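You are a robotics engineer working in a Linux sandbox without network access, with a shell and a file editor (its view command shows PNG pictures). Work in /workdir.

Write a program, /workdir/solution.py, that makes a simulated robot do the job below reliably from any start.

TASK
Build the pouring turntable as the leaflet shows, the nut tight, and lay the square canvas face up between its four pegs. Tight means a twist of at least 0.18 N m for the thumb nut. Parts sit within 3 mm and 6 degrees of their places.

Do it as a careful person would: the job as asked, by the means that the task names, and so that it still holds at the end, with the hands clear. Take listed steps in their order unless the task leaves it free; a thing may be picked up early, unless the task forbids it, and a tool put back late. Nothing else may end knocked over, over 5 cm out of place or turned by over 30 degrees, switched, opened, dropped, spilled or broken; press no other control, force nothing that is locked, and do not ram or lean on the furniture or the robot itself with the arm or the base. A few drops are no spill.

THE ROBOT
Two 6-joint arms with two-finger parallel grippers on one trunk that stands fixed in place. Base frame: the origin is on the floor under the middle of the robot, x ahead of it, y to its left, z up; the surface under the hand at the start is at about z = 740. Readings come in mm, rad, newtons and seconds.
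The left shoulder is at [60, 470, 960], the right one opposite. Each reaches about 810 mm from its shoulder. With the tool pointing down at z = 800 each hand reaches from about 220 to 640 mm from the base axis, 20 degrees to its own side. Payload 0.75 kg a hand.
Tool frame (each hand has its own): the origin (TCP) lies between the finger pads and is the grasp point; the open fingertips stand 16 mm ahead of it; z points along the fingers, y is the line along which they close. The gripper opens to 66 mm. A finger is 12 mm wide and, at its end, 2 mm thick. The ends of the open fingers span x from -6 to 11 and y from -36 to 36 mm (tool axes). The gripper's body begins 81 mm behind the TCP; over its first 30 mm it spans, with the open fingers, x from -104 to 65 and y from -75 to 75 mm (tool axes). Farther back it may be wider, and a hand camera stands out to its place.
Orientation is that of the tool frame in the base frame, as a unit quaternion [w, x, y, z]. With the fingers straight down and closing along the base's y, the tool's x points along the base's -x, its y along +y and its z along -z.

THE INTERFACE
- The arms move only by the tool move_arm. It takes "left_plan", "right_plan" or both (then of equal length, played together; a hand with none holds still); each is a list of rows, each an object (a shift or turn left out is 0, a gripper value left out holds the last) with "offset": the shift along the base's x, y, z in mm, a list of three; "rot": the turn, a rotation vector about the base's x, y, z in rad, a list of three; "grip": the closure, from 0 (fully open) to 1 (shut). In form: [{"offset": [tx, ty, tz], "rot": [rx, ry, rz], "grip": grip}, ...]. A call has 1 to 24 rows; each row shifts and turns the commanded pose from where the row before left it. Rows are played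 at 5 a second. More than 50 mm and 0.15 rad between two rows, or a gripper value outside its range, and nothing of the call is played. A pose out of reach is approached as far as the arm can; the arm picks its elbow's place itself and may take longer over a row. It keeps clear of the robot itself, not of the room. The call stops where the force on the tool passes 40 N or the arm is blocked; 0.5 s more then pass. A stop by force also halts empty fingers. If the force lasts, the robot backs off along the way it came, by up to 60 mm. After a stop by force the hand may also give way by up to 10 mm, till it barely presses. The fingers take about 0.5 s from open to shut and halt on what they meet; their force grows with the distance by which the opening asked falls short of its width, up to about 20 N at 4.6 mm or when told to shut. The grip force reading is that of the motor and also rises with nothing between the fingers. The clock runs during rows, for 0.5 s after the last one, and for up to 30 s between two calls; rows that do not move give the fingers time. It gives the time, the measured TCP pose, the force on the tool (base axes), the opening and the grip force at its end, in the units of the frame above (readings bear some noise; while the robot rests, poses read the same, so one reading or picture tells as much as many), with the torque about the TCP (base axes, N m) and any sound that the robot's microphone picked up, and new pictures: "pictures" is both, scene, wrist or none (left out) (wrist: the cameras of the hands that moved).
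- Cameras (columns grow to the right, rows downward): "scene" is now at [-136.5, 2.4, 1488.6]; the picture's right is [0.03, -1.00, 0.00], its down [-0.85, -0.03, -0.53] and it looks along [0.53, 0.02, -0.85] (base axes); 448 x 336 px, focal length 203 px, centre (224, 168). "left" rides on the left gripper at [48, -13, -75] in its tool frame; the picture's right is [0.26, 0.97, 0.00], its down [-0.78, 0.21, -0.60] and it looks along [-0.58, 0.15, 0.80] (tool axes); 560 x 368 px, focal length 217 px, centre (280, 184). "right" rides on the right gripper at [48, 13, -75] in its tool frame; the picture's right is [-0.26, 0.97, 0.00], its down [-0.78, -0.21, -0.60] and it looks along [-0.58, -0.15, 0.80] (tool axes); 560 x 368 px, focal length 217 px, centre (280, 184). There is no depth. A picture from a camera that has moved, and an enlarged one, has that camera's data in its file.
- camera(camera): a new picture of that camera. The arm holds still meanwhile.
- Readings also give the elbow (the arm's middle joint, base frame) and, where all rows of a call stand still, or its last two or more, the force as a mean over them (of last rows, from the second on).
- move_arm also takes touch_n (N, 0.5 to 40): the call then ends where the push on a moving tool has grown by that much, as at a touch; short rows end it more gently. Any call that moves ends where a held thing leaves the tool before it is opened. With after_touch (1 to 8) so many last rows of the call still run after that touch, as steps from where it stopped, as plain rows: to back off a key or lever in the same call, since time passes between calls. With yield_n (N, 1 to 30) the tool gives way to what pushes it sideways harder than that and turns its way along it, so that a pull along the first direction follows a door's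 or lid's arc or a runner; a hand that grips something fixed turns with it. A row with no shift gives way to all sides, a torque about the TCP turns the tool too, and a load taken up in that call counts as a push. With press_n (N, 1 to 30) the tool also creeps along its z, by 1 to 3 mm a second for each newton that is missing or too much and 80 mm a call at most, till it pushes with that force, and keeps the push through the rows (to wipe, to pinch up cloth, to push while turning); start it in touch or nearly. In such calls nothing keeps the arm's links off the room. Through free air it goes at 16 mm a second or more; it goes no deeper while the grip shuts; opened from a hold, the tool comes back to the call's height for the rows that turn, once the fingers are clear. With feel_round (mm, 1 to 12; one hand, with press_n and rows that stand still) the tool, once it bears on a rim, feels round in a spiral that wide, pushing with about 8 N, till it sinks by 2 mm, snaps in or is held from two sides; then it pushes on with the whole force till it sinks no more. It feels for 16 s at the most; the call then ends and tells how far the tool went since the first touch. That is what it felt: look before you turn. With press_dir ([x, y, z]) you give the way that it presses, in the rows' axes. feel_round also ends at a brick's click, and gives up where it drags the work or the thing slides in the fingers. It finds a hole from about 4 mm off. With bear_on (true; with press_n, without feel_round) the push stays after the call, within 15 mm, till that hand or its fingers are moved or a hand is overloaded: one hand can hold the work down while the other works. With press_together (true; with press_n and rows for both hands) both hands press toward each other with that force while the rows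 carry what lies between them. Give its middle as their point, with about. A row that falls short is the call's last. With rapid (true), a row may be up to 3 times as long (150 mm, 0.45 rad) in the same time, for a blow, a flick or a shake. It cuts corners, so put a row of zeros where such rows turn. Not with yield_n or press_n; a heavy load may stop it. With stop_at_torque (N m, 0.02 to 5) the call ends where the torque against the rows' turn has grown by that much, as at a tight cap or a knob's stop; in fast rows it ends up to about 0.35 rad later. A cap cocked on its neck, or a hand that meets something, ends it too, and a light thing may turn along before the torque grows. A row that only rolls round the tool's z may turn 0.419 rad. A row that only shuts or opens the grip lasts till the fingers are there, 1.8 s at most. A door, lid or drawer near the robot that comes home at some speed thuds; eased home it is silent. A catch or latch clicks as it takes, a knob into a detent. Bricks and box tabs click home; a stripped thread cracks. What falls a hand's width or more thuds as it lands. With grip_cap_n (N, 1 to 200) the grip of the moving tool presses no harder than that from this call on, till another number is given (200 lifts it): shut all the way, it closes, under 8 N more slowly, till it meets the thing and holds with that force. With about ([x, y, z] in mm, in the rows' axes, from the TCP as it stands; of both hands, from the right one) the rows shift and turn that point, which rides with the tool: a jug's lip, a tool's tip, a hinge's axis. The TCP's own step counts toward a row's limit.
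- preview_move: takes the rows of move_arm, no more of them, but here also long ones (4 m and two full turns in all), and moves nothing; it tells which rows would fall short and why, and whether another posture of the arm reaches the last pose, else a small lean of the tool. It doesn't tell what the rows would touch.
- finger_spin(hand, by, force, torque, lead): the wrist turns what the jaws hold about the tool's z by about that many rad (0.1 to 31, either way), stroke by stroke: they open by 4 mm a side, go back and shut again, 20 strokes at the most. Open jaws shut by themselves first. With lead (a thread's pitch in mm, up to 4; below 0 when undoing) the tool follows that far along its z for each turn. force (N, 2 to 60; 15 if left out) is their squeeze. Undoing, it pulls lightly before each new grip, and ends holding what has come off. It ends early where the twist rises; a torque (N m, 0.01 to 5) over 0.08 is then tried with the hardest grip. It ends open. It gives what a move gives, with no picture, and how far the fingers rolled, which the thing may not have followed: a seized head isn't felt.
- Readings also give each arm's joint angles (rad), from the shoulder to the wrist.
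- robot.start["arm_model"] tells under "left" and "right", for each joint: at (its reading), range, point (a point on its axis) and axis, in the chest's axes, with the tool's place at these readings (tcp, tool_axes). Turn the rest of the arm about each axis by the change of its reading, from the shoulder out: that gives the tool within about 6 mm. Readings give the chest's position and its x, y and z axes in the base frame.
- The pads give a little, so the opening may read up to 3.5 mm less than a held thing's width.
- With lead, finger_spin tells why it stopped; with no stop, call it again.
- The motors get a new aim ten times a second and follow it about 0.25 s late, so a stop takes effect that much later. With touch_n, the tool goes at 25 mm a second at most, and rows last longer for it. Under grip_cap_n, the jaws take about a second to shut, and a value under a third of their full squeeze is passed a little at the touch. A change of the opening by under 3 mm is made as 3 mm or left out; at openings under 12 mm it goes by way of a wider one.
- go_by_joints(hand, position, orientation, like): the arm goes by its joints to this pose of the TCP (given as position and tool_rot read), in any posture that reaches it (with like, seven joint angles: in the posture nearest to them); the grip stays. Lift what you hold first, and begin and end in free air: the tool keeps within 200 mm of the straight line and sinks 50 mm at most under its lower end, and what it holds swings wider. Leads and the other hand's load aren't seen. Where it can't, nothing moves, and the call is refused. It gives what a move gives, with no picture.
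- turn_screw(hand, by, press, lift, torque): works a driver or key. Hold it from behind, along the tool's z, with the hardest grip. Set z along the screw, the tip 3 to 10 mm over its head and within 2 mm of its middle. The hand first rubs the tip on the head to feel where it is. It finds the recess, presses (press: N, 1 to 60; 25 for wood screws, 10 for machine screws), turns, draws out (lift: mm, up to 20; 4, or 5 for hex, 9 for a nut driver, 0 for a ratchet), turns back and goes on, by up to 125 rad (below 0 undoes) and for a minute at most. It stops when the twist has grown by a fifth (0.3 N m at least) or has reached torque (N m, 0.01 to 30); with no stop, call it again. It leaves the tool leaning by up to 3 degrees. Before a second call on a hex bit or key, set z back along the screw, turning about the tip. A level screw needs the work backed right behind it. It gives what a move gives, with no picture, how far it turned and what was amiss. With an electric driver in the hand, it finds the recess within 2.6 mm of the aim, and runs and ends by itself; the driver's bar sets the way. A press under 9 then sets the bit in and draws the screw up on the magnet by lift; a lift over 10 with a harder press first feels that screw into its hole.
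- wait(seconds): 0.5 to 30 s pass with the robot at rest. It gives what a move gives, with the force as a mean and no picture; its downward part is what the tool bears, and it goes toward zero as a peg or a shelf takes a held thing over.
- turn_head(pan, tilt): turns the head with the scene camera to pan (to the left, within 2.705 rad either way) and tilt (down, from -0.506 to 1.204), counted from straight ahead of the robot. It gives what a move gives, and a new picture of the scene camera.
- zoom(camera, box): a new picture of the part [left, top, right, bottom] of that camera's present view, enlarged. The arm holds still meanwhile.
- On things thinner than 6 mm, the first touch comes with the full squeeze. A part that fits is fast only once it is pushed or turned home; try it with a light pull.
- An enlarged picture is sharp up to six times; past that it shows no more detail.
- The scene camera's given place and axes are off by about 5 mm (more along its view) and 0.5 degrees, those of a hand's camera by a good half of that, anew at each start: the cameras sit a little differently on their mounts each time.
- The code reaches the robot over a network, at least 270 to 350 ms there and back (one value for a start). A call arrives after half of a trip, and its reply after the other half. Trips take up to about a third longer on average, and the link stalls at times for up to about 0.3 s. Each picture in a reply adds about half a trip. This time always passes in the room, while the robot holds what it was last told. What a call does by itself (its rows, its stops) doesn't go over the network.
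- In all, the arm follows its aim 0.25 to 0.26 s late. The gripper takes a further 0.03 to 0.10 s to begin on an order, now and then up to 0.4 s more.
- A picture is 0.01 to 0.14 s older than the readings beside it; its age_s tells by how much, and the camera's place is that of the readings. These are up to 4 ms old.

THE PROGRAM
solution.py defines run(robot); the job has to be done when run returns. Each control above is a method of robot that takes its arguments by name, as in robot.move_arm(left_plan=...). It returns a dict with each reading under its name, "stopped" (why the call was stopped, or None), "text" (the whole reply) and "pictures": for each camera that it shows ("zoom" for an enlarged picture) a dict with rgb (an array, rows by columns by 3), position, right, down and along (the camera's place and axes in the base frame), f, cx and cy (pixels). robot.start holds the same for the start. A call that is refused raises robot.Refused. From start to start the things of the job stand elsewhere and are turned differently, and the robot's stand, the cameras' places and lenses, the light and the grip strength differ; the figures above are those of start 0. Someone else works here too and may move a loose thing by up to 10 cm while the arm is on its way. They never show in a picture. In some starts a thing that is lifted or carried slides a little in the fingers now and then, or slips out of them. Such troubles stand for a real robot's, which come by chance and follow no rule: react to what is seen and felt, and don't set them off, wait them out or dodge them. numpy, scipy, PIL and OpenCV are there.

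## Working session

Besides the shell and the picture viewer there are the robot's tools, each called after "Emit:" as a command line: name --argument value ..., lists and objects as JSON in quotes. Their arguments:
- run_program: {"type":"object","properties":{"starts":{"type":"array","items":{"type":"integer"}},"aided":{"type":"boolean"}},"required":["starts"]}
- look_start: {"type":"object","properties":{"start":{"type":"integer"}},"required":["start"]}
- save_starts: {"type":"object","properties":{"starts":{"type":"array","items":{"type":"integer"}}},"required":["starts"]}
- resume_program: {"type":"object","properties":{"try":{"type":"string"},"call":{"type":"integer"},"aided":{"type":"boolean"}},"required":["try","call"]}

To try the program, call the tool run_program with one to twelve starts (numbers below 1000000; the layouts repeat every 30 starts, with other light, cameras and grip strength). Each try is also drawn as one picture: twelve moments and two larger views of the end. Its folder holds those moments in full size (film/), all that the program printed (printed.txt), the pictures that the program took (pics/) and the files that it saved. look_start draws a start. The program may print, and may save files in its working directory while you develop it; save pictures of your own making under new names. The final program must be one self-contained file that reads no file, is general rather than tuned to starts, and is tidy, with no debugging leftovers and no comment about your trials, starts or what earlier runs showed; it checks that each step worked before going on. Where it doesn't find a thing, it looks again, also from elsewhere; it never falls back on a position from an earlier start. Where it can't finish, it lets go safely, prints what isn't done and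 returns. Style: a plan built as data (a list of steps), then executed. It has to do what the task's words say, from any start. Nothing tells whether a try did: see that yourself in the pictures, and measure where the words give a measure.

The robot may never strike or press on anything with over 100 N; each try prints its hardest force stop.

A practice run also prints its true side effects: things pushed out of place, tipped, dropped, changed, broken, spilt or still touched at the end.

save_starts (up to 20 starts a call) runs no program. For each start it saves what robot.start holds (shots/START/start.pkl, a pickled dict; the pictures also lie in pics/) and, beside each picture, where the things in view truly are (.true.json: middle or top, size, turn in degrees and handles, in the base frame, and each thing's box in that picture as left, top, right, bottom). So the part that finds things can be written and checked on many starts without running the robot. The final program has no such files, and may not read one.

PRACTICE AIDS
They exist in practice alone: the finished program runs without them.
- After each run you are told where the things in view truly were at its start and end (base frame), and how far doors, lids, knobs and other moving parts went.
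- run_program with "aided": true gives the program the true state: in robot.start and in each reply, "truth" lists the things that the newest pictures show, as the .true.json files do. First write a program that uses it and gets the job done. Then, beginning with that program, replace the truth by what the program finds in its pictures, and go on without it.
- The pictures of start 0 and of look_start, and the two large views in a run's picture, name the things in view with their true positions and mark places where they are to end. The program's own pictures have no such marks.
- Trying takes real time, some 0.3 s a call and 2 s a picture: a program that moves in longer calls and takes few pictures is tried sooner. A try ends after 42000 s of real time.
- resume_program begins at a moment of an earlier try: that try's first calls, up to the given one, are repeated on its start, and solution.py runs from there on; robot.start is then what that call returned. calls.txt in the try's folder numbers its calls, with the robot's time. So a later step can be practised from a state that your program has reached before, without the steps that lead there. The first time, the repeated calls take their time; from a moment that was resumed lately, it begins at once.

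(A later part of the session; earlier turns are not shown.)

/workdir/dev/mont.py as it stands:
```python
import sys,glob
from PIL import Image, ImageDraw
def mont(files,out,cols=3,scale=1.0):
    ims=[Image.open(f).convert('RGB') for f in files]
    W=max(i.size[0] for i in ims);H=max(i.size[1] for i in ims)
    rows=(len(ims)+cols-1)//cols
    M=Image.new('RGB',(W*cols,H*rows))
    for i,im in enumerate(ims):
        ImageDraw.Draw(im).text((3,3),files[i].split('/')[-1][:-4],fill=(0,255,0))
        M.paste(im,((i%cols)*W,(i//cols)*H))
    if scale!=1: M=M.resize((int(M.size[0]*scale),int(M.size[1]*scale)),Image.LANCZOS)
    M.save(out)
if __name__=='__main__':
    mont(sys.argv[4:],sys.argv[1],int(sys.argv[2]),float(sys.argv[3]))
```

```bash
cd /workdir && ls runs/091_start0/ov*.jpg | wc -l; ls runs/091_start0/ov*.jpg | tail -3; python3 dev/mont.py /tmp/m.png 2 1.0 runs/091_start0/ov122.jpg runs/091_start0/ov123.jpg runs/091_start0/ov188.jpg runs/091_start0/ov189.jpg runs/091_start13/ov200.jpg runs/091_start13/ov201.jpg; cat src/50_world.py
```

```text
133
runs/091_start0/ov187.jpg
runs/091_start0/ov188.jpg
runs/091_start0/ov189.jpg
# ---------------------------------------------------------------- the estimate of the world

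class Frame:
    """A pose, known up to a twist in its own axes, that rides on a parent frame."""

    def __init__(self, world, parent, local, spread):
        self.world, self.parent, self.local = world, parent, local
        self.slots = world.add(self, spread)

    @property
    def pose(self):
        return self.local if self.parent is None else self.parent.pose @ self.local

    def jacobian(self):
        """How the frame moves, as a twist in the base frame, with each entry of the filter."""
        J = np.zeros((6, len(self.world.covariance))) if self.parent is None else self.parent.jacobian()
        J[:, self.slots] += adjoint(self.pose)
        return J

    def correct(self, change):
        self.local = self.local @ from_twist(change)


class Flange:
    """Where an arm truly ends: its base is shifted and its joints read off by fixed amounts."""

    def __init__(self, world, arm):
        self.world, self.arm, self.local = world, arm, np.zeros(9)
        self.slots = world.add(self, [5, 5, 5, 0.012, 0.015, 0.025, 0.045, 0.045, 0.05])
        self.key = self.known = None

    def state(self):
        key = (self.arm.q.tobytes(), self.local.tobytes())
        if key != self.key:
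            q, base = self.arm.q + self.local[3:], self.local[:3]
            self.key = key
            self.known = pose(t=base) @ self.arm.kinematics.tool(q), self.arm.kinematics.jacobian(q, -base)
        return self.known

    @property
    def pose(self):
        return self.state()[0]

    def jacobian(self):
        J = np.zeros((6, len(self.world.covariance)))
        J[:, self.slots] = np.c_[np.eye(6)[:, :3], self.state()[1]]
        return J

    def correct(self, change):
        self.local = self.local + change


class Thing(Frame):
    def __init__(self, world, name, shape, parent=None):
        super().__init__(world, parent, np.eye(4), np.zeros(6))
        self.name, self.shape, self.known = name, shape, parent is not None
        self.makes_way = parent is not None     # true of a gripper that is not busy

    @property
    def root(self):
        """The lowest of the things that this one is mounted on."""
        return self.parent.root if isinstance(self.parent, Thing) else self

    @property
    def is_rolled(self):
        """Whether this is a cross arm with one of its long edges up."""
        return self.name in ARMS and bool(abs(self.pose[2, 1]) > 0.45)


@dataclass
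class Match:
    """How a thing's model fits a picture."""
    score: float = 0.0
    seen: float = 0.0       # the share of its edges that is in view
    surprise: float = 0.0   # how far it is from where it was expected, in standard deviations
    good: bool = False
    pose: np.ndarray = None

    def __bool__(self):
        return bool(self.good)


class World:
    """The Kalman filter over all frames."""

    def __init__(self):
        self.frames, self.things, self.covariance = [], [], np.zeros((0, 0))

    def add(self, frame, spread):
        old = len(self.covariance)
        self.covariance = np.pad(self.covariance, (0, len(spread)))
        self.covariance[old:, old:] = np.diag(np.square(spread))
        self.frames.append(frame)
        if isinstance(frame, Thing):
            self.things.append(frame)
        return slice(old, old + len(spread))

    def loosen(self, frame, spread, axes=None):
        """Adds doubt about a frame; axes is the pose, in that frame, in which spread is meant."""
        A = np.eye(len(spread)) if axes is None else adjoint(axes)
        self.covariance[frame.slots, frame.slots] += A @ np.diag(np.square(spread)) @ A.T

    def put(self, thing, parent, local, spread, axes=None):
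        """Gives a thing a new place, forgetting the old one."""
        thing.parent, thing.local, thing.known = parent, local, True
        self.covariance[thing.slots] = self.covariance[:, thing.slots] = 0
        self.loosen(thing, spread, axes)

    def hand_over(self, thing, parent):
        """Lets a thing ride on another frame from where it is."""
        T, J = thing.pose, thing.jacobian()
        F = np.eye(len(self.covariance))
        F[thing.slots] = adjoint(inverse(T)) @ (J if parent is None else J - parent.jacobian())
        self.covariance = F @ self.covariance @ F.T
        thing.parent, thing.local = parent, T if parent is None else inverse(parent.pose) @ T

    def pin(self, thing, axis, value, spread):
        """Takes in that one coordinate of a thing on its parent is known."""
        column = self.covariance[:, thing.slots.start + axis]
        gain = column / (column[thing.slots.start + axis] + spread ** 2)
        self.covariance = self.covariance - np.outer(gain, column)
        self.restore(self.snapshot(), gain * (value - thing.local[axis, 3]))

    def fade(self, frame, spread, keep):
        """Lets a frame's estimate fade toward none, with that spread."""
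        frame.local = from_twist(keep * to_twist(frame.local))
        self.covariance[frame.slots] *= keep
        self.covariance[:, frame.slots] *= keep
        self.loosen(frame, np.array(spread) * math.sqrt(1 - keep ** 2))

    def snapshot(self):
        return [frame.local for frame in self.frames]

    def restore(self, snapshot, change=None):
        for frame, local in zip(self.frames, snapshot):
            frame.local = local
            if change is not None:
                frame.correct(change[frame.slots])

    @staticmethod
    def relative(thing, other):
        """How the thing moves against another frame, in its own axes, with each entry of the filter."""
        return adjoint(inverse(thing.pose)) @ (thing.jacobian() - other.jacobian())

    def in_sight(self, view, points, skip=()):
        """Which points of the base frame are in the picture and not behind something."""
        camera = view.camera.pose
        visible = view.shows(apply(inverse(camera), points))
        for other in self.things:
            if other in skip or not other.known or not visible.any():
                continue
            back = inverse(other.pose)
            near, eye = apply(back, points[visible]), apply(back, camera[:3, 3])
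            rays = eye - near
            share = np.clip(-(near * rays).sum(1) / (rays * rays).sum(1), 0, 1)
            if np.linalg.norm(near + share[:, None] * rays, axis=1).min() > other.shape.radius + other.shape.height:
                continue
            grow = 1.0 if other.name == "gripper" else -0.12
            visible[visible] = ~np.any([solid.hides(near, rays, grow) for solid in other.shape.solids], 0)
        return visible

    def outline(self, view, thing):
        """Points and tangents of the thing's edges that should be seen, and their share of all."""
        shape, flip = thing.shape, np.eye(4)
        over = shift(z=shape.height) @ turn_x(math.pi)
        if thing.is_rolled:
            shape, flip = SHAPES["rolled arm"], over if thing.name == "pink arm" else flip
        elif shape.reverse and apply(inverse(thing.pose), view.camera.pose[:3, 3])[2] < 0:
            shape, flip = SHAPES[shape.reverse], over
        eye = apply(inverse(thing.pose @ flip), view.camera.pose[:3, 3])
        density = view.focal / max(np.linalg.norm(eye), 30) / 4
        counts = [int(np.clip(edge.length * density, 4, 70)) for edge in shape.edges]
        samples = [edge.sample((np.arange(n) + 0.5) / n, eye) for edge, n in zip(shape.edges, counts)]
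        points, tangents = (np.vstack(part) for part in zip(*samples))
        if thing.name == "gripper":
            facing = np.ones(len(points), bool)
        else:
            facing = ~np.any([solid.hides(points, eye - points, -0.12) for solid in shape.solids], 0)
        lengths = np.repeat([edge.length / n for edge, n in zip(shape.edges, counts)], counts)[facing]
        points, tangents = apply(flip, points[facing]), tangents[facing] @ flip[:3, :3].T
        visible = self.in_sight(view, apply(thing.pose, points), skip=[thing])
        return points[visible], tangents[visible], lengths[visible].sum() / (lengths.sum() + 1e-9)

    @staticmethod
    def linearise(view, M, points, tangents):
        """Pixels and normals of edge points, and how the pixels move with a twist of the thing."""
        at = apply(M, points)
        lens = np.zeros((len(at), 2, 3))
        lens[:, 0, 0] = lens[:, 1, 1] = 1
        lens[:, :, 2] = -at[:, :2] / at[:, 2:]
        lens = lens * (view.focal / at[:, 2])[:, None, None] @ M[:3, :3]
        along = np.einsum("nij,nj->ni", lens, tangents)
        normals = np.c_[-along[:, 1], along[:, 0]] / (np.linalg.norm(along, axis=1)[:, None] + 1e-9)
        motion = np.concatenate([lens, np.cross(points[:, None], lens)], axis=2)
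        return view.project(at), normals, motion, np.einsum("ni,nij->nj", normals, motion)

    @staticmethod
    def sweep(view, pixels, normals, motion, rows, doubt):
        """Searches the likely twists on a grid; gives the best and the grid's step in pixels."""
        values, vectors = np.linalg.eigh(doubt)
        root = vectors * np.sqrt(np.maximum(values, 0))
        _, spreads, ways = np.linalg.svd(rows @ root / math.sqrt(len(rows)), full_matrices=False)
        spreads, ways = spreads[:6], ways[:6]
        if spreads[0] < 1.5:
            return None, 0.0
        step = 1.5
        while np.prod(2 * np.floor(3.2 * spreads / step) + 1) > 6000:
            step *= 1.25
        ranges = [np.arange(-n, n + 1) * step / max(s, 1e-9)
                  for s, n in zip(spreads, np.floor(3.2 * spreads / step))]
        grid = np.stack(np.meshgrid(*ranges), -1).reshape(-1, len(ranges))
        grid = grid[np.linalg.norm(grid, axis=1) < 3.6]
        twists = grid @ ways @ root.T
        some = np.linspace(0, len(pixels) - 1, min(len(pixels), 200)).astype(int)
        moved = pixels[some] + np.einsum("nij,kj->kni", motion[some], twists)
        support = view.edge_support(moved, normals[some], min(6, max(1, round(step * 0.6))))
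        return twists[(support - 0.006 * (grid ** 2).sum(1)).argmax()], step

    def align(self, view, things):
        """Finds roughly how a camera stands, from all these things at once."""
        for _ in range(3):
            parts = []
            for thing in things:
                points, tangents, _ = self.outline(view, thing)
                if len(points) >= 8:
                    M, H = inverse(view.camera.pose) @ thing.pose, self.relative(thing, view.camera)
                    pixels, normals, motion, rows = self.linearise(view, M, points, tangents)
                    parts.append((pixels, normals, motion @ H, rows @ H))
            if len(parts) < 3:
                return
            pixels, normals, motion, rows = map(np.concatenate, zip(*parts))
            P = self.covariance
            if ((rows @ P) * rows).sum(1).mean() < 4 ** 2:
                return
            change, step = self.sweep(view, pixels, normals, motion, rows, P)
            information = rows.T @ rows / len(rows) / (0.7 * step) ** 2
            self.restore(self.snapshot(), change)
            P = np.linalg.solve(np.eye(len(P)) + P @ information, P)
            self.covariance = (P + P.T) / 2

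    def fit(self, view, thing, search=None, commit=True):
        """Fits the thing's edges to a picture and, if they fit, learns from it.

        search is the spread of the search in the thing's axes, if not that of the filter.
        """
        points, tangents, seen = self.outline(view, thing)
        if len(points) < 12 or (thing.parent is None and seen < (0.08 if search is None else 0.15)):
            return Match()
        eye = apply(inverse(thing.pose), view.camera.pose[:3, 3])
        pixel = np.linalg.norm(eye) / view.focal
        size = min(thing.shape.radius, 40)
        slack = np.diag([0.05 ** 2 + (0.15 * pixel) ** 2] * 3 + [(0.1 / size) ** 2 + (0.3 * pixel / size) ** 2] * 3)
        slack[:3, :3] += np.outer(eye, eye) * ((0.02 ** 2 + (0.15 * pixel) ** 2) / size ** 2)
        slack += np.diag(np.square(view.camera.SLACK))
        before, P = self.snapshot(), self.covariance
        change, own = np.zeros(len(P)), np.zeros(6)
        H = self.relative(thing, view.camera)
        doubt = H @ P @ H.T + slack if search is None else np.diag(np.square(search))
        spreads, sweeps = [2.5, 1.8, 1.3, 1.0, 1.0], 3
        while spreads:
            M = inverse(view.camera.pose) @ thing.pose @ from_twist(own)
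            pixels, normals, motion, rows = self.linearise(view, M, points, tangents)
            twist, step = self.sweep(view, pixels, normals, motion, rows, doubt) if sweeps else (None, 0)
            if twist is not None:
                information = rows.T @ rows / len(rows) / (0.4 * step) ** 2
                pull = information @ twist
                doubt = doubt @ np.linalg.inv(np.eye(6) + information / 4 @ doubt)
                sweeps -= 1
            else:
                sweeps, spread = 0, spreads.pop(0)
                distance, weight = view.nearest_edges(pixels, normals, spread)
                information = rows.T @ (rows * weight[:, None]) / spread ** 2
                pull = rows.T @ (weight * distance) / spread ** 2
            H = self.relative(thing, view.camera)
            prior = H @ P @ H.T + slack
            gain = np.linalg.inv(np.eye(6) + information @ prior)
            push = gain @ (pull + information @ (H @ change + own))
            change, own = P @ H.T @ push, slack @ push
            self.restore(before, change)
            if sweeps or len(spreads) == 3:
                points, tangents, _ = self.outline(view, thing)
                if len(points) < 12:
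                    self.restore(before)
                    return Match(seen=seen)
        match = Match(float(weight.mean()), seen, math.sqrt(max(push @ prior @ push, 0)), pose=thing.pose)
        any_colour = thing.shape.colour in METALS and (search is None or match.score > 0.72)
        match.good = (match.score > 0.33 and match.surprise < 6
                      and (any_colour or self.has_colour(view, thing, search is not None))
                      and not (thing.name in ARMS and thing.root is thing and self.has_slid(view, thing)))
        if match.good and commit:
            P = P - P @ H.T @ gain @ information @ H @ P
            self.covariance = (P + P.T) / 2
        else:
            self.restore(before)
        return match

    def has_colour(self, view, thing, sought):
        """Whether a thing shows its colour. One that is merely followed passes if its face is out of sight."""
        shape = thing.shape
        if not shape.colour or thing.name == "leaflet":
            return True
        x, y = np.mgrid[-1:1:11j, -1:1:11j].reshape(2, -1) * np.array(shape.face[:2])[:, None]
        on_face = shape.covers(x, y, -1.5) & (np.hypot(x, y) > shape.inner + 1)
        points = apply(thing.pose, np.c_[x, y, 0 * x + (shape.middle if thing.is_rolled else shape.face[2])][on_face])
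        seen = self.in_sight(view, points, [thing] * thing.is_rolled)
        if sought and seen.sum() < 6:
            seen = self.in_sight(view, points, [thing])
        if seen.sum() < 6:
            return not sought
        return shows_colour(view.colours(points[seen]), shape.colour, False).mean() > 0.4

    def has_slid(self, view, arm):
        """Whether the fit of a cross arm has slid along it, so that the colour stays the same across one of its ends."""
        eye = apply(inverse(arm.pose), view.camera.pose[:3, 3])
        near_face = 7 if arm.is_rolled else 14 * (eye[2] > 7)
        for end in (-100, 100):
            level = near_face if eye[0] / end < 1.1 else 14 - near_face
            inside, beyond = (apply(arm.pose, np.array([(x, y, z) for y in (-9, 0, 9)]))
                              for x, z in ((0.94 * end, near_face), (1.1 * end, level)))
            a, b = (view.project(apply(inverse(view.camera.pose), points)) for points in (inside, beyond))
            plain = self.in_sight(view, inside, [arm]) & self.in_sight(view, beyond, [arm])
            plain &= np.linalg.norm(a - b, axis=1) > 5
            if plain.sum() >= 2:
                change = np.log((view.colours(inside[plain]) + 2) / (view.colours(beyond[plain]) + 2))
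                if np.linalg.norm(change, axis=1).max() < 0.3:
                    dlog('   slid', arm.name, end, np.linalg.norm(change, axis=1), _err(arm))
                    return True
        return False

    def notch_evidence(self, view, arm, T):
        """How much better the middle of a cross arm at this pose fits a notch than a plain face."""
        face = T if tilt(T) < math.pi / 2 else T @ shift(z=14) @ turn_x(math.pi)
        edges = [Line((-13, y, 0), (13, y, 0)) for y in (-15, 15)] + [Circle(4.5, 0)]
        points, tangents = map(np.vstack, zip(*(edge.sample(np.arange(12) / 12, None) for edge in edges)))
        supports = []
        for level in (face @ shift(z=6.7), face @ shift(z=14)):
            pixels, normals, *_ = self.linearise(view, inverse(view.camera.pose) @ level, points, tangents)
            supports.append(view.nearest_edges(pixels, normals, 1.2)[1])
        return np.mean((supports[0] - supports[1]) * self.in_sight(view, apply(face @ shift(z=10), points), [arm]))

    def balance(self, view):
        """Sets a picture's colour gains by the bare table; False if too little of it is seen."""
        camera = view.camera.pose
        pixels = np.mgrid[0.05:0.95:24j, 0.05:0.95:16j].reshape(2, -1).T * view.size
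        rays = np.c_[(pixels - view.centre) / view.focal, np.ones(len(pixels))] @ camera[:3, :3].T
        rays = rays[rays[:, 2] < -0.1]
        points = camera[:3, 3] + rays * ((TABLE + 0.5 - camera[2, 3]) / rays[:, 2:])
        points = points[(np.abs(points[:, 0] - 410) < 210) & (np.abs(points[:, 1]) < 480)]
        points = points[self.in_sight(view, points)]
        if len(points) < 30:
            return False
        view.gains = np.ones(3)
        view.gains = np.array([140, 95, 65]) / np.maximum(np.median(view.colours(points), 0), 5)
        return True

    def candidates(self, view, thing, level, support):
        """Places at which a thing that stands on that level might be, by its colour, best first."""
        shape = thing.shape
        cell = 1.5 if shape.radius < 30 else 3.0
        x, y = np.mgrid[150:798:cell, -552:552:cell]
        points = np.stack([x, y, np.full(x.shape, level + shape.face[2] + 0.5)], -1)
        eye, stride = view.camera.pose[:3, 3], round(6 / cell)
        some = points[stride // 2::stride, stride // 2::stride]
        rays = some.reshape(-1, 3) - eye
        ground = [other for other in self.things if other.shape.colour == "wood"
                  or support and other.root is support.root and other.shape.colour != shape.colour]
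        valid = self.in_sight(view, eye + rays * (TABLE - eye[2]) / rays[:, 2:], skip=ground + [thing])
        valid &= view.focal > 0.42 * np.linalg.norm(rays, axis=1)
        valid = np.kron(valid.reshape(some.shape[:2]), np.ones((stride, stride), bool)).ravel()
        points = points.reshape(-1, 3)
        valid[valid] = view.shows(apply(inverse(view.camera.pose), points[valid]))
        if valid.sum() < 50:
            return []
        hit = np.zeros(x.size, np.float32)
        hit[valid] = shows_colour(view.colours(points[valid]), shape.colour, True)
        if hit.sum() * cell ** 2 < 0.5 * shape.face[0] * shape.face[1]:
            return []
        hit, valid = hit.reshape(x.shape), valid.reshape(x.shape).astype(np.float32)
        rim = min(20, 0.3 * shape.radius + 3)
        half = int((shape.radius + 2 * rim) / cell)
        u, v = np.mgrid[-half:half + 1, -half:half + 1] * cell
        best, yaws = np.full(x.shape, -1.0), np.zeros(x.shape)
        angles = np.arange(0, shape.period, 8 / shape.radius) if shape.period else [0.0]
        for yaw in np.arange(-0.5, 0.5, 0.03) if thing.name == "leaflet" else angles:
            a, b = u * math.cos(yaw) + v * math.sin(yaw), v * math.cos(yaw) - u * math.sin(yaw)
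            inside = shape.covers(a, b) & (np.hypot(a, b) >= shape.inner)
            around = shape.covers(a, b, rim + 2) & ~shape.covers(a, b, 2)
            if thing.name == "leaflet":
                inside, around = inside & (a > 0), (inside & (a < -3)) | (around & (a > 0) & (a < shape.face[0]))
            (sum_in, seen_in), (sum_out, seen_out) = (
                [cv2.filter2D(image, -1, (mask / mask.sum()).astype(np.float32), borderType=cv2.BORDER_CONSTANT)
                 for image in (hit, valid)] for mask in (inside, around))
            score = sum_in / (seen_in + 0.03) - 0.8 * sum_out / (seen_out + 0.03)
            score = np.where(seen_in > 0.45, score, -1)
            yaws[score > best] = yaw
            best = np.maximum(best, score)
        found = []
        while len(found) < 4 and best.max() > 0.3:
            at = np.unravel_index(best.argmax(), best.shape)
            found.append(shift(x[at], y[at], level) @ turn_z(yaws[at]))
            best[np.hypot(x - x[at], y - y[at]) < shape.radius] = -1
        return found
```

View /tmp/m.png

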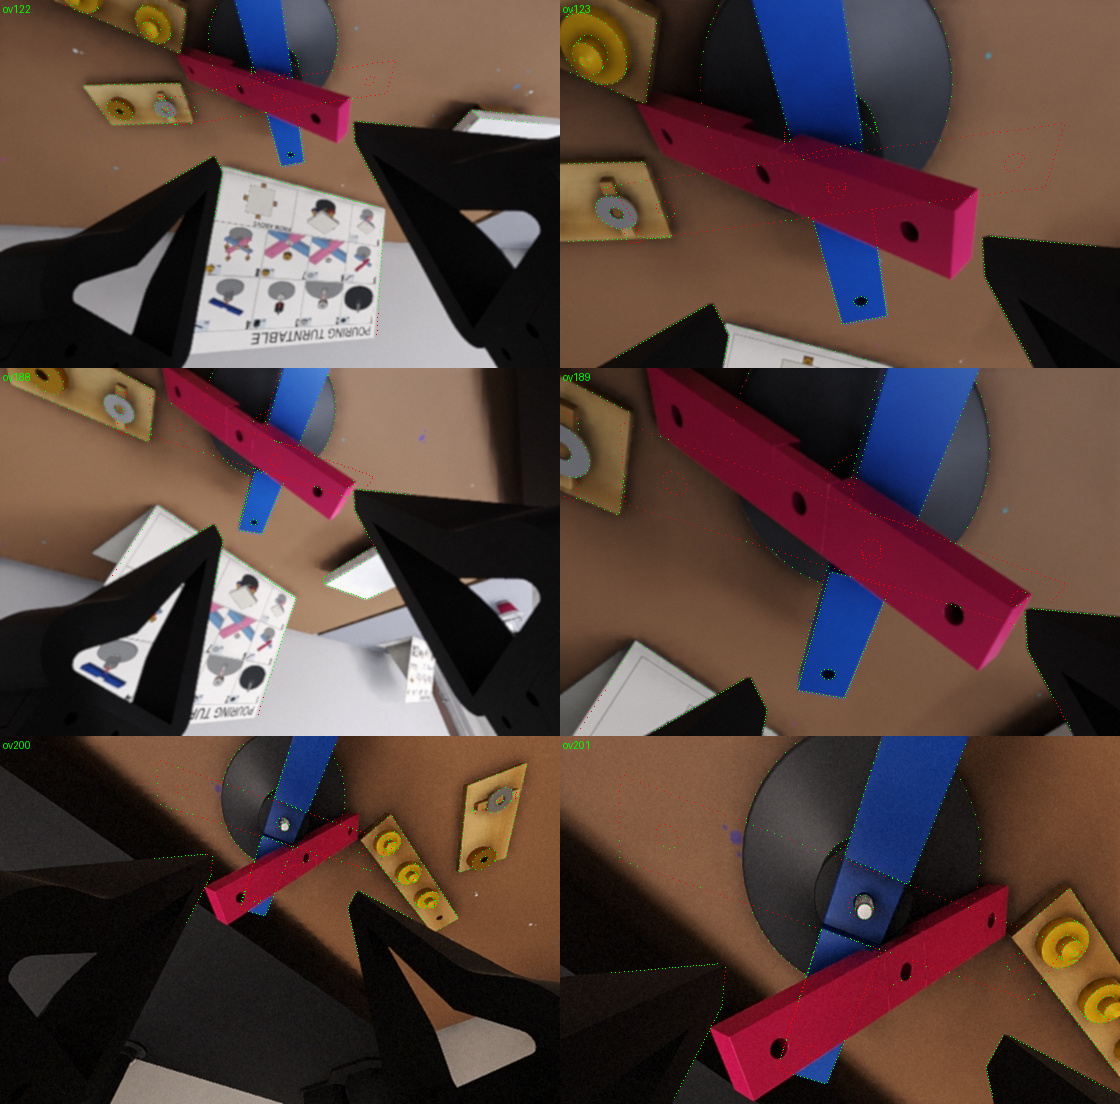

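```bash
cd /workdir && F='grep -v slid\|^  File\|^     *[~^]\|^    [a-zA-Z]\|Traceback'; f(){ grep -v slid $1 | grep -v "^  File\|^     *[~^]\|^    [a-zA-Z]\|Traceback"; }; f runs/091_start2/log.txt | sed -n '/^#45[0-9]/,$p' | head -32 | cut -c1-250; echo; f runs/091_start8/log.txt | grep -B12 -A14 -m1 "does not get" | cut -c1-250
```

```text
#457 pic107 scene: blue arm! 0.17/1.0, foot 0.56/1.1(-1.2,2.6,0.4), hub! 0.36/0.4
#457 pic107 scene: blue arm! 0.15/1.2, foot 0.56/1.1(-1.1,2.6,0.4), hub! 0.34/0.6
#457 pic107 scene: 
  turntable 0.77 True
  merit 0.47 tilt 0
  discover pink arm [268. -18. 740.] (-0.6,1.3,0.0) (0, 0):0.47
== put the pink arm across it pink arm
#460 pic108 right: foot 0.51/1.2(-1.0,3.6,0.3)
  merit 0.8 tilt 180
  discover pink arm [269. -17. 754.] (-0.2,1.8,0.2) (0, 0):0.80 (0, 1):0.12
drag right [  30. -100.    0.]
#464 pic110 right: foot 0.70/1.6(-0.9,2.9,0.3), *pink arm 0.86/0.7(-0.2,1.3,0.1)
#468 pic111 right: foot 0.51/1.1(-0.9,2.8,0.3), *pink arm 0.88/1.4(-0.2,1.4,-0.0)
   left [-0.82 -1.67 -3.57]
!! TROUBLE the right hand does not get to the pink arm
== recover
#481 pic115 scene: foot 0.69/0.7(-0.9,2.8,0.3)
#481 pic115 scene: foot 0.66/1.1(-0.8,2.8,0.3)
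#481 pic115 scene: 
== put the pink arm across it pink arm
drag right [  30. -100.    0.]
#484 pic116 right: foot 0.70/1.1(-1.0,2.9,0.4), *pink arm 0.85/3.2(-1.8,3.2,-0.1)
#487 pic117 right: foot 0.42/1.2(-1.2,2.9,0.4), *pink arm 0.88/1.9(-1.7,3.0,-0.2)
   left [-0.51 -2.63 -2.67]
!! TROUBLE the right hand does not get to the pink arm
== recover
#501 pic121 scene: foot 0.69/0.7(-1.1,2.9,0.4)
#501 pic121 scene: foot 0.65/1.1(-1.1,2.9,0.4)
#501 pic121 scene: 
== put the pink arm across it pink arm
drag right [  30. -100.    0.]
#504 pic122 right: foot 0.58/1.3(-1.3,2.9,0.4), *pink arm 0.86/1.9(-1.4,2.0,-0.2)

  lead blue arm [ 307. -148.  800.]
#124 pic33 right: foot 0.68/1.1
  merit 0.72 tilt 0
  discover blue arm [ 290. -180.  740.]  (0, 0):0.72
== put the blue arm on the stud blue arm
#128 pic35 right: pink arm! 0.29/0.7, foot 0.44/0.3
  merit 0.83 tilt 180
  discover blue arm [ 290. -181.  754.]  (0, 0):0.83 (0, 1):0.23
drag right [  0. -25.   0.]
#132 pic37 right: pink arm! 0.47/0.5, *blue arm 0.85/0.7
#135 pic38 right: *blue arm 0.84/1.4
   left [ 0.85  0.33 -3.71]
!! TROUBLE the right hand does not get to the blue arm
== recover
#146 pic42 scene: foot 0.78/0.6(3.2,-2.0,0.4)
#146 pic42 scene: foot 0.76/0.9(3.4,-2.0,0.4)
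#146 pic42 scene: foot 0.69/0.3(3.5,-2.0,0.4)
== put the blue arm on the stud blue arm
drag right [  0. -25.   0.]
#148 pic43 right: pink arm! 0.59/0.5, *blue arm 0.86/2.4(2.7,-2.0,0.1)
#152 pic44 right: *blue arm 0.85/1.0(2.7,-1.9,0.1)
   left [-0.95  0.99 -2.92]
!! TROUBLE the right hand does not get to the blue arm
== recover
#164 pic48 scene: foot 0.78/0.6(3.4,-1.7,0.5)
#164 pic48 scene: foot 0.75/0.9(3.6,-1.8,0.5)
#164 pic48 scene: foot 0.69/0.2(3.7,-1.8,0.5)
```

```bash
cd /workdir && cat src/80_plans.py
```

```text
# ---------------------------------------------------------------- choosing grasps and places

PLAY_IN_GRIP = 15.0     # how much wider than a thing the fingers open


@dataclass
class Grip:
    """How a kind of thing is held from above."""
    width: float
    tips: float             # how far the fingertips stay above its underside
    along: tuple = (0,)     # how far the pads may be from its middle

    @property
    def opening(self):
        return self.width + PLAY_IN_GRIP


GRIPS = {"bearing": Grip(35, 2), "hub": Grip(48, 9), "blue arm": Grip(30, 1.5, (0, -27, 27)),
         "pink arm": Grip(30, 1.5, (-30, 30)), "washer": Grip(24, 0.5), "nut": Grip(27, 1),
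         "peg": Grip(28, 14), "canvas": Grip(17, 0)}
UPRIGHT, LEANS = (0,), (0, 0.15, -0.15, 0.3, -0.3, 0.45, -0.45, 0.6, -0.6)
ALL_ROUND = [turn_z(a) for a in np.arange(24) * math.pi / 12]
QUARTER_TURNS, HALF_TURNS = ALL_ROUND[::6], ALL_ROUND[::12]
BRACE_GAP, PRESS_GAP, CANVAS_LIFT = 54.0, 16.0, 55.0
BARELY = 10.0       # the strain of a pose that will only just do, and is not planned for


@dataclass
class Seat:
    """Where a thing goes, with heights over that place."""
    base: Thing | None
    place: np.ndarray
    depth: float = 0.0      # where it begins to go in
    home: float = 2.0       # from where it would slide home by itself
    drop: float = 0.5       # where it is let go
    leeway: float = 0.0     # how far above home it may be let go, well centred, if it gets no lower
    slack: float = 2.0      # from where it is pressed down again
    turns: list = field(default_factory=lambda: ALL_ROUND)
    push: float = 0.0       # the force that a tight fit takes
    give: np.ndarray = field(default_factory=pose)      # how the seat gives way under that push

    @property
    def pose(self):
        return self.place if self.base is None else self.base.pose @ self.place

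    def miss(self, thing):
        return apply(inverse(self.pose), thing.pose[:3, 3])

    def twist(self, thing):
        """How far a thing is turned from the nearest of the turns in which it belongs here."""
        return abs(wrap(heading(inverse(self.pose) @ thing.pose), 2 * math.pi / len(self.turns)))


@dataclass
class Move:
    """A way to take a thing to its seat."""
    cost: float
    hand: Hand
    thing: Thing
    hold: np.ndarray        # the tool in the thing's frame
    way: np.ndarray = field(default_factory=lambda: UP)     # by which the hand comes and goes


def hold_at(along, tips, lean):
    """The tool on a thing, with the lowest corner of the fingertips at the height tips."""
    return tool_pose((along, 0, tips + 4 * math.cos(lean) + 5 * abs(math.sin(lean))), 0, lean)


def holds(thing, leans, deeper=0.0):
    """The tool's poses on a thing, but for turns about its axis, each with what its lean costs."""
    grip = GRIPS[thing.name]
    for along, lean in itertools.product(grip.along, leans):
        yield 2 * abs(lean) + 0.15 * (abs(along) - abs(grip.along[0])), hold_at(along, grip.tips - deeper, lean)


def held_width(thing, hold):
    return thing.shape.height if abs(hold[2, 1]) > 0.7 else GRIPS[thing.name].width


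def lean_of(hold):
    return math.pi - tilt(hold)


def turns_on(thing, source):
    """The turns about a thing's axis with which the fingers can shut on it at the pose source."""
    if thing.shape.period:
        return HALF_TURNS
    if math.sin(tilt(source)) > 0.4:
        return [turn_z(math.atan2(source[2, 1], source[2, 0])) @ turn for turn in HALF_TURNS]
    return ALL_ROUND


def strain(hand, room, cloud, T, heights=(1.5, 40), since=None, way=UP):
    """How hard it is for a hand to work between two heights on a way from this pose; infinite if it cannot.

    since is the posture that it comes from with a load, if that matters.
    """
    path = [hand.joints_for(pose(t=z * way) @ T) for z in np.linspace(*heights, 1 + math.ceil(np.ptp(heights) / 14))]
    if any(q is None for q in path):
        return math.inf
    low, margin, spare = path[0], min(map(hand.kinematics.margin, path)), math.inf
    for q in path:
        spare = min(spare, room.clearance(hand, q, cloud))
        if spare < -2:
            return math.inf
    swing = 0 if since is None else abs(low[3] - since[3])
    return (4 * max(0, 0.45 - margin) + 0.3 * max(0, 4 - spare) + 0.05 * abs(low[5]) + 1.5 * max(0, swing - 2)
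            + 2 * min(hand.mishaps_near(T), 2) + BARELY * (spare < 0.5 or margin < 0.08))


def easiest(hand, room, cloud, base, turns, hold, **how):
    """The turn of a hold about a base that strains a hand least, after that strain."""
    return min(((strain(hand, room, cloud, base @ turn @ hold, **how), turn) for turn in turns), key=lambda o: o[0])


def plan_put(hand, thing, hold, seat, since=None):
    """The turn in which a thing that is held thus goes into a seat most easily, after its strain."""
    room, cloud = Room(hand.world, [thing]), hand.cloud(held_width(thing, hold) + PLAY_IN_GRIP)
    return easiest(hand, room, cloud, seat.pose, seat.turns, hold, heights=(seat.drop + 3, seat.depth + 30), since=since)


def turns_beside(thing, hold):
    """The turns with which the fingers can shut on a thing that the other hand has by this hold."""
    if thing.shape.period:
        return HALF_TURNS
    return [turn_z(math.atan2(hold[1, 1], hold[0, 1]) + aside) @ turn for turn in HALF_TURNS for aside in (0, 0.2, -0.2)]


def plan_move(bench, thing, source, seat, leans=LEANS, turns=None, limit=BARELY):
    """The easiest way to take a thing from the pose source to a seat; None if there is none."""
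    room = Room(bench.world, [] if np.allclose(source, thing.pose) else [thing])
    best, way = Move(limit, None, None, None), bench.way_out(thing, source)
    for hand in bench.free_hands():
        cloud = hand.cloud(GRIPS[thing.name].opening)
        for cost, hold in holds(thing, leans, 3.5 * bench.is_on_rib(source)):
            if cost < best.cost:
                taking, turn = easiest(hand, room, cloud, source, turns or turns_on(thing, source), hold, way=way)
                taking += 30 * max(0, lean_of(source @ turn @ hold) - 0.62)
                if cost + taking < best.cost:
                    cost += taking + plan_put(hand, thing, hold, seat)[0]
                    if cost < best.cost:
                        best = Move(cost, hand, thing, turn @ hold, way)
    return best if best.hand else None


def plan_meeting(bench, giver, thing, hold, seat, leans):
    """Where a hand holds a tipped part upright for the other one to take: the cost and the part's pose."""
    room, cloud = Room(bench.world, [thing]), giver.cloud(GRIPS[thing.name].opening)
    places = [shift(x, y, z) @ turn for x in (330, 420) for y in (-90, 0, 90) for z in (910, 960, 1010, 1060)
              for turn in ALL_ROUND[::2]]
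    costs = [strain(giver, room, cloud, T @ hold, (-25, 25)) + (T[2, 3] - 910) / 100
             + max(0, (T @ hold)[1, 2] * giver.sign) * 5 for T in places]
    as_it_is, least, meeting = (giver.arm.q, giver.gripper.makes_way, giver.gripper.shape), 2 * BARELY, None
    try:
        giver.gripper.makes_way, giver.gripper.shape = False, gripper_shape(GRIPS[thing.name].width - 2)
        for n in np.argsort(costs)[:12]:
            if costs[n] < BARELY <= least:
                giver.arm.q = giver.joints_for(places[n] @ hold)
                if move := plan_move(bench, thing, places[n], seat, leans, turns_beside(thing, hold), least - costs[n]):
                    least, meeting = costs[n] + move.cost, places[n]
    finally:
        giver.arm.q, giver.gripper.makes_way, giver.gripper.shape = as_it_is
    return least, meeting


def righting_moves(bench, thing, source):
    """The ways to grip a part that lies tipped at the pose source so that its top stays free, the easiest first."""
    room, moves = Room(bench.world, [] if np.allclose(source, thing.pose) else [thing]), []
    turns, way = turns_on(thing, source), bench.way_out(thing, source)
    for hand, slant, side in itertools.product(bench.hands, (0, 0.3, -0.3, 0.6, -0.6), (1, -1)):
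        lean = tilt(source) + slant
        hold = tool_pose((22 * side * bool(thing.shape.period), 0, thing.shape.middle - (lean > 2.4)), 0, side * lean)
        cost, turn = easiest(hand, room, hand.cloud(GRIPS[thing.name].opening), source, turns, hold, way=way)
        if 1.4 < lean < 2.9 and cost < BARELY and lean_of(source @ turn @ hold) < 0.7:
            moves.append(Move(cost + abs(slant) + 2 * abs(lean - 1.8), hand, thing, turn @ hold, way))
    return sorted(moves, key=lambda move: move.cost)


def plan_righting(bench, thing, seat, leans):
    """The way to lift a part that lies tipped, so that it can be passed to the other hand; None if there is none."""
    least, best = 2 * BARELY, None
    for move in righting_moves(bench, thing, thing.pose):
        if least >= BARELY:
            cost, _ = plan_meeting(bench, move.hand, thing, move.hold, seat, leans)
            least, best = (cost, move) if cost < least - 1 else (least, best)
    return best


def rolled(angle):
    """A turn about a cross arm's long axis."""
    return shift(z=7) @ turn_x(angle) @ shift(z=-7)


def plan_rescue(bench, arm):
    """How to get the fingers round a cross arm, however it lies; None if there is no room."""
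    room, upmost = Room(bench.world), math.atan2(-arm.pose[2, 1], arm.pose[2, 2])
    best, way_out = Move(2 * BARELY, None, None, None), bench.way_out(arm, arm.pose)
    for hand, along, slant, lean, turn in itertools.product(bench.hands, (28, -28, 42, -42, 56, -56),
                                                            (0, 0.3, -0.3, 0.6, -0.6), (0, 0.3, -0.3), HALF_TURNS):
        hold = rolled(upmost + slant) @ shift(along) @ turn @ hold_at(0, 3, lean)
        cost = abs(along) / 14 + abs(slant) + abs(lean) + 3 * abs(wrap(upmost + slant, math.pi / 2))
        axis = (arm.pose @ hold)[:3, 2]
        for way in (way_out, axis / axis[2]) if cost < best.cost else ():
            move = Move(cost + strain(hand, room, hand.cloud(GRIPS[arm.name].opening), arm.pose @ hold, way=way),
                        hand, arm, hold, way)
            best = min(best, move, key=lambda one: one.cost)
    return best if best.hand else None


def resting_pose(thing, hold):
    """The pose over the table in which a thing that is held thus is let go; a cross arm then falls flat."""
    if thing.name in ARMS:
        roll = min((0, math.pi, 0.95, -0.95), key=lambda roll: lean_of(turn_x(roll) @ hold) + 0.4 * abs(math.sin(roll)))
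        return shift(z=15 * abs(math.sin(roll)) + 7 * abs(math.cos(roll)) - 7) @ rolled(roll)
    return tool_pose((0, 0, thing.shape.radius)) @ inverse(hold) if lean_of(hold) > 1 else pose()


def plan_press(bench, thing, seat):
    """The hand that presses a part down in its seat, and its hold there."""
    room, plans = Room(bench.world), []
    for hand, lean in itertools.product(bench.hands, LEANS):
        hold = hold_at(0, thing.shape.face[2], lean)
        cost, turn = easiest(hand, room, hand.cloud(PRESS_GAP), seat.pose @ shift(z=seat.depth + 4), ALL_ROUND, hold)
        plans.append((cost + 4 * abs(lean), hand, turn @ hold))
    return min(plans, key=lambda plan: plan[0])[1:]


def edge_hold(aside, yaw, roll, pitch=0.0, lift=0.0):
    """The tool on the canvas, with a finger on each face, pointing in from one side."""
    return shift(68, aside, 8.5 + lift) @ turn_z(yaw) @ turn_y(-math.pi / 2 - pitch) @ turn_z(roll)


def plan_canvas_move(bench, seat):
    """The way to take the canvas to its seat, and the tool's pose on it before the fingers shut.

    The hand points downward at first, since its body would otherwise meet the table.
    """
    canvas, room = bench["canvas"], Room(bench.world)
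    best, best_start = Move(math.inf, None, None, None), None
    for hand, aside, share, roll in itertools.product(bench.hands, (-58, -48, -38, 38, 48, 58), (1, 0.5, 0),
                                                      (-math.pi / 2, math.pi / 2)):
        yaw, cloud = share * math.atan2(aside, 68), hand.cloud(hand.OPEN)
        hold = edge_hold(aside, yaw, roll)
        if plan_put(hand, canvas, hold, seat)[0] >= best.cost:
            continue
        for turn in QUARTER_TURNS:
            lifted = hand.joints_for(shift(z=CANVAS_LIFT) @ canvas.pose @ turn @ hold)
            if lifted is None:
                continue
            putting = 0.6 * (1 - share) + abs(aside) / 100 + plan_put(hand, canvas, hold, seat, lifted)[0]
            for pitch in (0.05, 0.3, 0.4, 0.5) if putting < best.cost else ():
                start = turn @ edge_hold(aside, yaw, roll, pitch, min(45 * pitch, 20 - 20 * pitch))
                cost = (putting + 2 * pitch + strain(hand, room, cloud, canvas.pose @ start, (0, 0))
                        + strain(hand, room, cloud, backed_off(canvas.pose @ start), (0, 40)))
                if cost < best.cost:
                    best, best_start = Move(cost, hand, canvas, turn @ hold), start
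    if best_start is None:
        raise Trouble("the canvas cannot be brought to its place")
    return best, best_start


def plan_brace(bench, hand):
    """How a hand keeps the turntable still, clear of the other hand: the cost, the cross arm and the hold on it."""
    room, cloud, plans = Room(bench.world), hand.cloud(BRACE_GAP), [(math.inf, None, None)]
    over_foot = inverse(bench["foot"].pose)
    for name, turn, lean, yaw in itertools.product(ARMS, HALF_TURNS, (0.7, 0.8, 0.9, 1.0, 1.15), (0, 0.25, -0.25)):
        hold = turn @ tool_pose((88, 0, 6), yaw, lean)
        T = bench[name].pose @ hold
        spare = min(solid.distance(apply(over_foot @ T, cloud[0])).min() for solid in SHAPES["spinning hand"].solids)
        if spare > 8:
            plans.append((strain(hand, room, cloud, T) + abs(yaw) + 0.05 * max(0, 30 - spare), bench[name], hold))
    return min(plans, key=lambda plan: plan[0])


def plan_tightening(bench):
    """Shares out the work on the nut: the move of the hand that turns it, and the brace of the other."""
    nut, plans = bench["nut"], []
    (_, hold), = holds(nut, UPRIGHT)
    for hand in bench.hands:
        turning, turn = easiest(hand, Room(bench.world), hand.cloud(GRIPS["nut"].opening), nut.pose, ALL_ROUND, hold)
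        bracing, *brace = plan_brace(bench, bench.other(hand))
        plans.append((Move(turning + bracing, hand, nut, turn @ hold), brace))
    move, brace = min(plans, key=lambda plan: plan[0].cost)
    if math.isinf(move.cost):
        raise Trouble("the turntable cannot be held still")
    return move, brace


def plan_view(bench, hands, things, distance):
    """The hand, and its pose, whose camera sees these things best from that far."""
    middle = np.mean([apply(thing.pose, (0, 0, thing.shape.height)) for thing in things], 0)
    room, plans = Room(bench.world), []
    for hand, turn, lean in itertools.product(hands, ALL_ROUND[::2], (0, 0.3, -0.3, 0.6, -0.6)):
        T = turn @ turn_y(math.pi + lean) @ hand.camera.local
        T = pose(T[:3, :3], middle - distance * T[:3, :3] @ (0, -0.4, 0.92)) @ inverse(hand.camera.local)
        cost = strain(hand, room, hand.cloud(hand.OPEN), T, (-12, 12))
        if cost < BARELY:
            true_joints, hand.arm.q = hand.arm.q, hand.joints_for(T)
            seen = np.mean([bench.world.outline(hand.camera.wide, thing)[2] for thing in things])
            hand.arm.q = true_joints
            plans.append((cost + 0.5 * abs(lean) - 3 * seen, hand, T))
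    if not plans:
        raise Trouble(f"the {things[0].name} cannot be looked at")
    return min(plans, key=lambda plan: plan[0])[1:]


def free_seats(bench, thing, near):
    """Places on the bare table for a thing, the roomiest and nearest first."""
    room, turn = Room(bench.world, [thing]), turn_z(math.pi / 2 * bool(thing.shape.period))
    places = [shift(x, y, TABLE) @ turn for x in range(max(260, bench.front + 45), 540, 30) for y in range(-420, 421, 30)]
    spares = [min(*(room.distances(footprint(thing, shift(z=z) @ T)).min() for z in (0, 40)),
                  apart(T, bench["foot"].pose) - 110) for T in places]
    ranked = sorted((apart(T, near) - 5 * min(spare, 45), n) for n, (T, spare) in enumerate(zip(places, spares))
                    if spare > 15)
    return [Seat(None, places[n], drop=4 if thing.name == "washer" else 0.5, home=5 if thing.name == "washer" else 2,
                 turns=HALF_TURNS if thing.shape.period else ALL_ROUND) for _, n in ranked]


def awkwardness(bench, place):
    """How hard it would be to build on a foot that stands at this place."""
    left, right = (hand.reach_to(place) for hand in bench.hands)
    overhang = max(0, max(bench.front, 220) + 72 - place[0])
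    return 6 * max(0, right - 560) + 3 * max(0, left - 620) + 20 * max(0, min(left, right) - 565) + 0.3 * overhang ** 2


def plan_shove(bench):
    """How to slide the foot by its hub to a better place: the hand, its hold and the way; None to leave it."""
    foot, hub = bench["foot"], bench["hub"]
    room = Room(bench.world, [thing for thing in bench.stock if thing.root is foot])
    start, options = foot.pose[:3, 3], []
    pegs = [peg.pose for peg in bench.all("peg") if peg.parent is None]
    crowding = lambda place: 3 * max(0, 150 - min([apart(place, peg) for peg in pegs] + [150]))
    as_it_is = awkwardness(bench, start) + crowding(start)
    for x, y in itertools.product(range(290, 500, 10), range(-140, 121, 10)):
        way = np.array([x - start[0], y - start[1], 0])
        cost = 130 + 0.4 * np.linalg.norm(way) + awkwardness(bench, (x, y)) + crowding((x, y))
        if cost < as_it_is:
            spare = room.distances(np.linspace(start, start + way, 12) + (0, 0, 8), 130.0) - 70
            cost += 3 * max(0, 30 - spare[-1]) + 6 * max(0, min(15, spare[0]) - spare.min())
            if spare.min() > min(6, spare[0] - 1) and cost < as_it_is:
                options.append((cost, way))
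    for _, way in sorted(options, key=lambda option: option[0]):
        plans = []
        for hand, (cost, hold), side in itertools.product(bench.hands, holds(hub, LEANS), (-1, 1)):
            T = pose(t=hub.pose[:3, 3]) @ turn_z(math.atan2(way[1], way[0]) + side * math.pi / 2) @ hold
            cloud = hand.cloud(GRIPS["hub"].opening)
            cost += sum(strain(hand, room, cloud, pose(t=share * way) @ T) for share in (0, 0.5, 1))
            plans.append((cost, hand, inverse(hub.pose) @ T))
        cost, hand, hold = min(plans, key=lambda plan: plan[0])
        if cost < 6:
            return hand, hold, way
    return None


def plan_drag(bench, arm, seat):
    """How to draw a cross arm to a free place by a fingertip in its middle hole: hand, hold and way, or None."""
    room, corner = Room(bench.world, [arm]), np.array([-2.5, 0, 16])
    hole = apply(arm.pose, (0, 0, 7))
    hole[2] += 7 * (not shows_notch(arm.name, arm.pose))
    can_be_taken = lambda T: plan_move(bench, arm, T, seat) if tilt(T) < 1 else righting_moves(bench, arm, T)
    spare = lambda way: min(room.distances(footprint(arm, pose(t=share * way) @ arm.pose)).min() for share in (0.5, 1))
    ends = [x for x in hole[0] + (0, 30, -30, 60, -60, -90) if max(262, bench.front + 35) <= x < 520]
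    ends = (262, 272, 282, 295) if hole[0] < 262 else ends
    ways = [np.array([x - hole[0], y, 0]) for x in ends for y in (0, -25, 25, -50, 50, -75, 75, -100, -130)]
    best, plan = math.inf, None
    for way in (way for way in ways if way.any() and spare(way) > 2):
        pulling = np.linalg.norm(way) / 20 - 0.3 * min(spare(way), 22)
        short = way * (1 - 6 / np.linalg.norm(way))
        if pulling < best and not can_be_taken(pose(t=short) @ arm.pose):
            pulling += BARELY
        for hand, lean, yaw in itertools.product(bench.hands, (0.4, 0.5, 0.6, 0.3), (0, 0.3, -0.3, 0.6, -0.6, 1.2, -1.2)):
            cost = pulling + abs(yaw) + max(lean - 0.4, 10 * (0.4 - lean))
            if cost < best:
                T = pose(t=hole) @ turn_z(yaw) @ shift(1.2, 0, -2.5) @ turn_y(math.pi + lean) @ pose(t=-corner)
                cost += sum(strain(hand, room, hand.cloud(0), pose(t=share * way) @ T) for share in (0, 0.5, 1))
                if cost < best:
                    best, plan = cost, (hand, inverse(arm.pose) @ T, way)
    return plan
```

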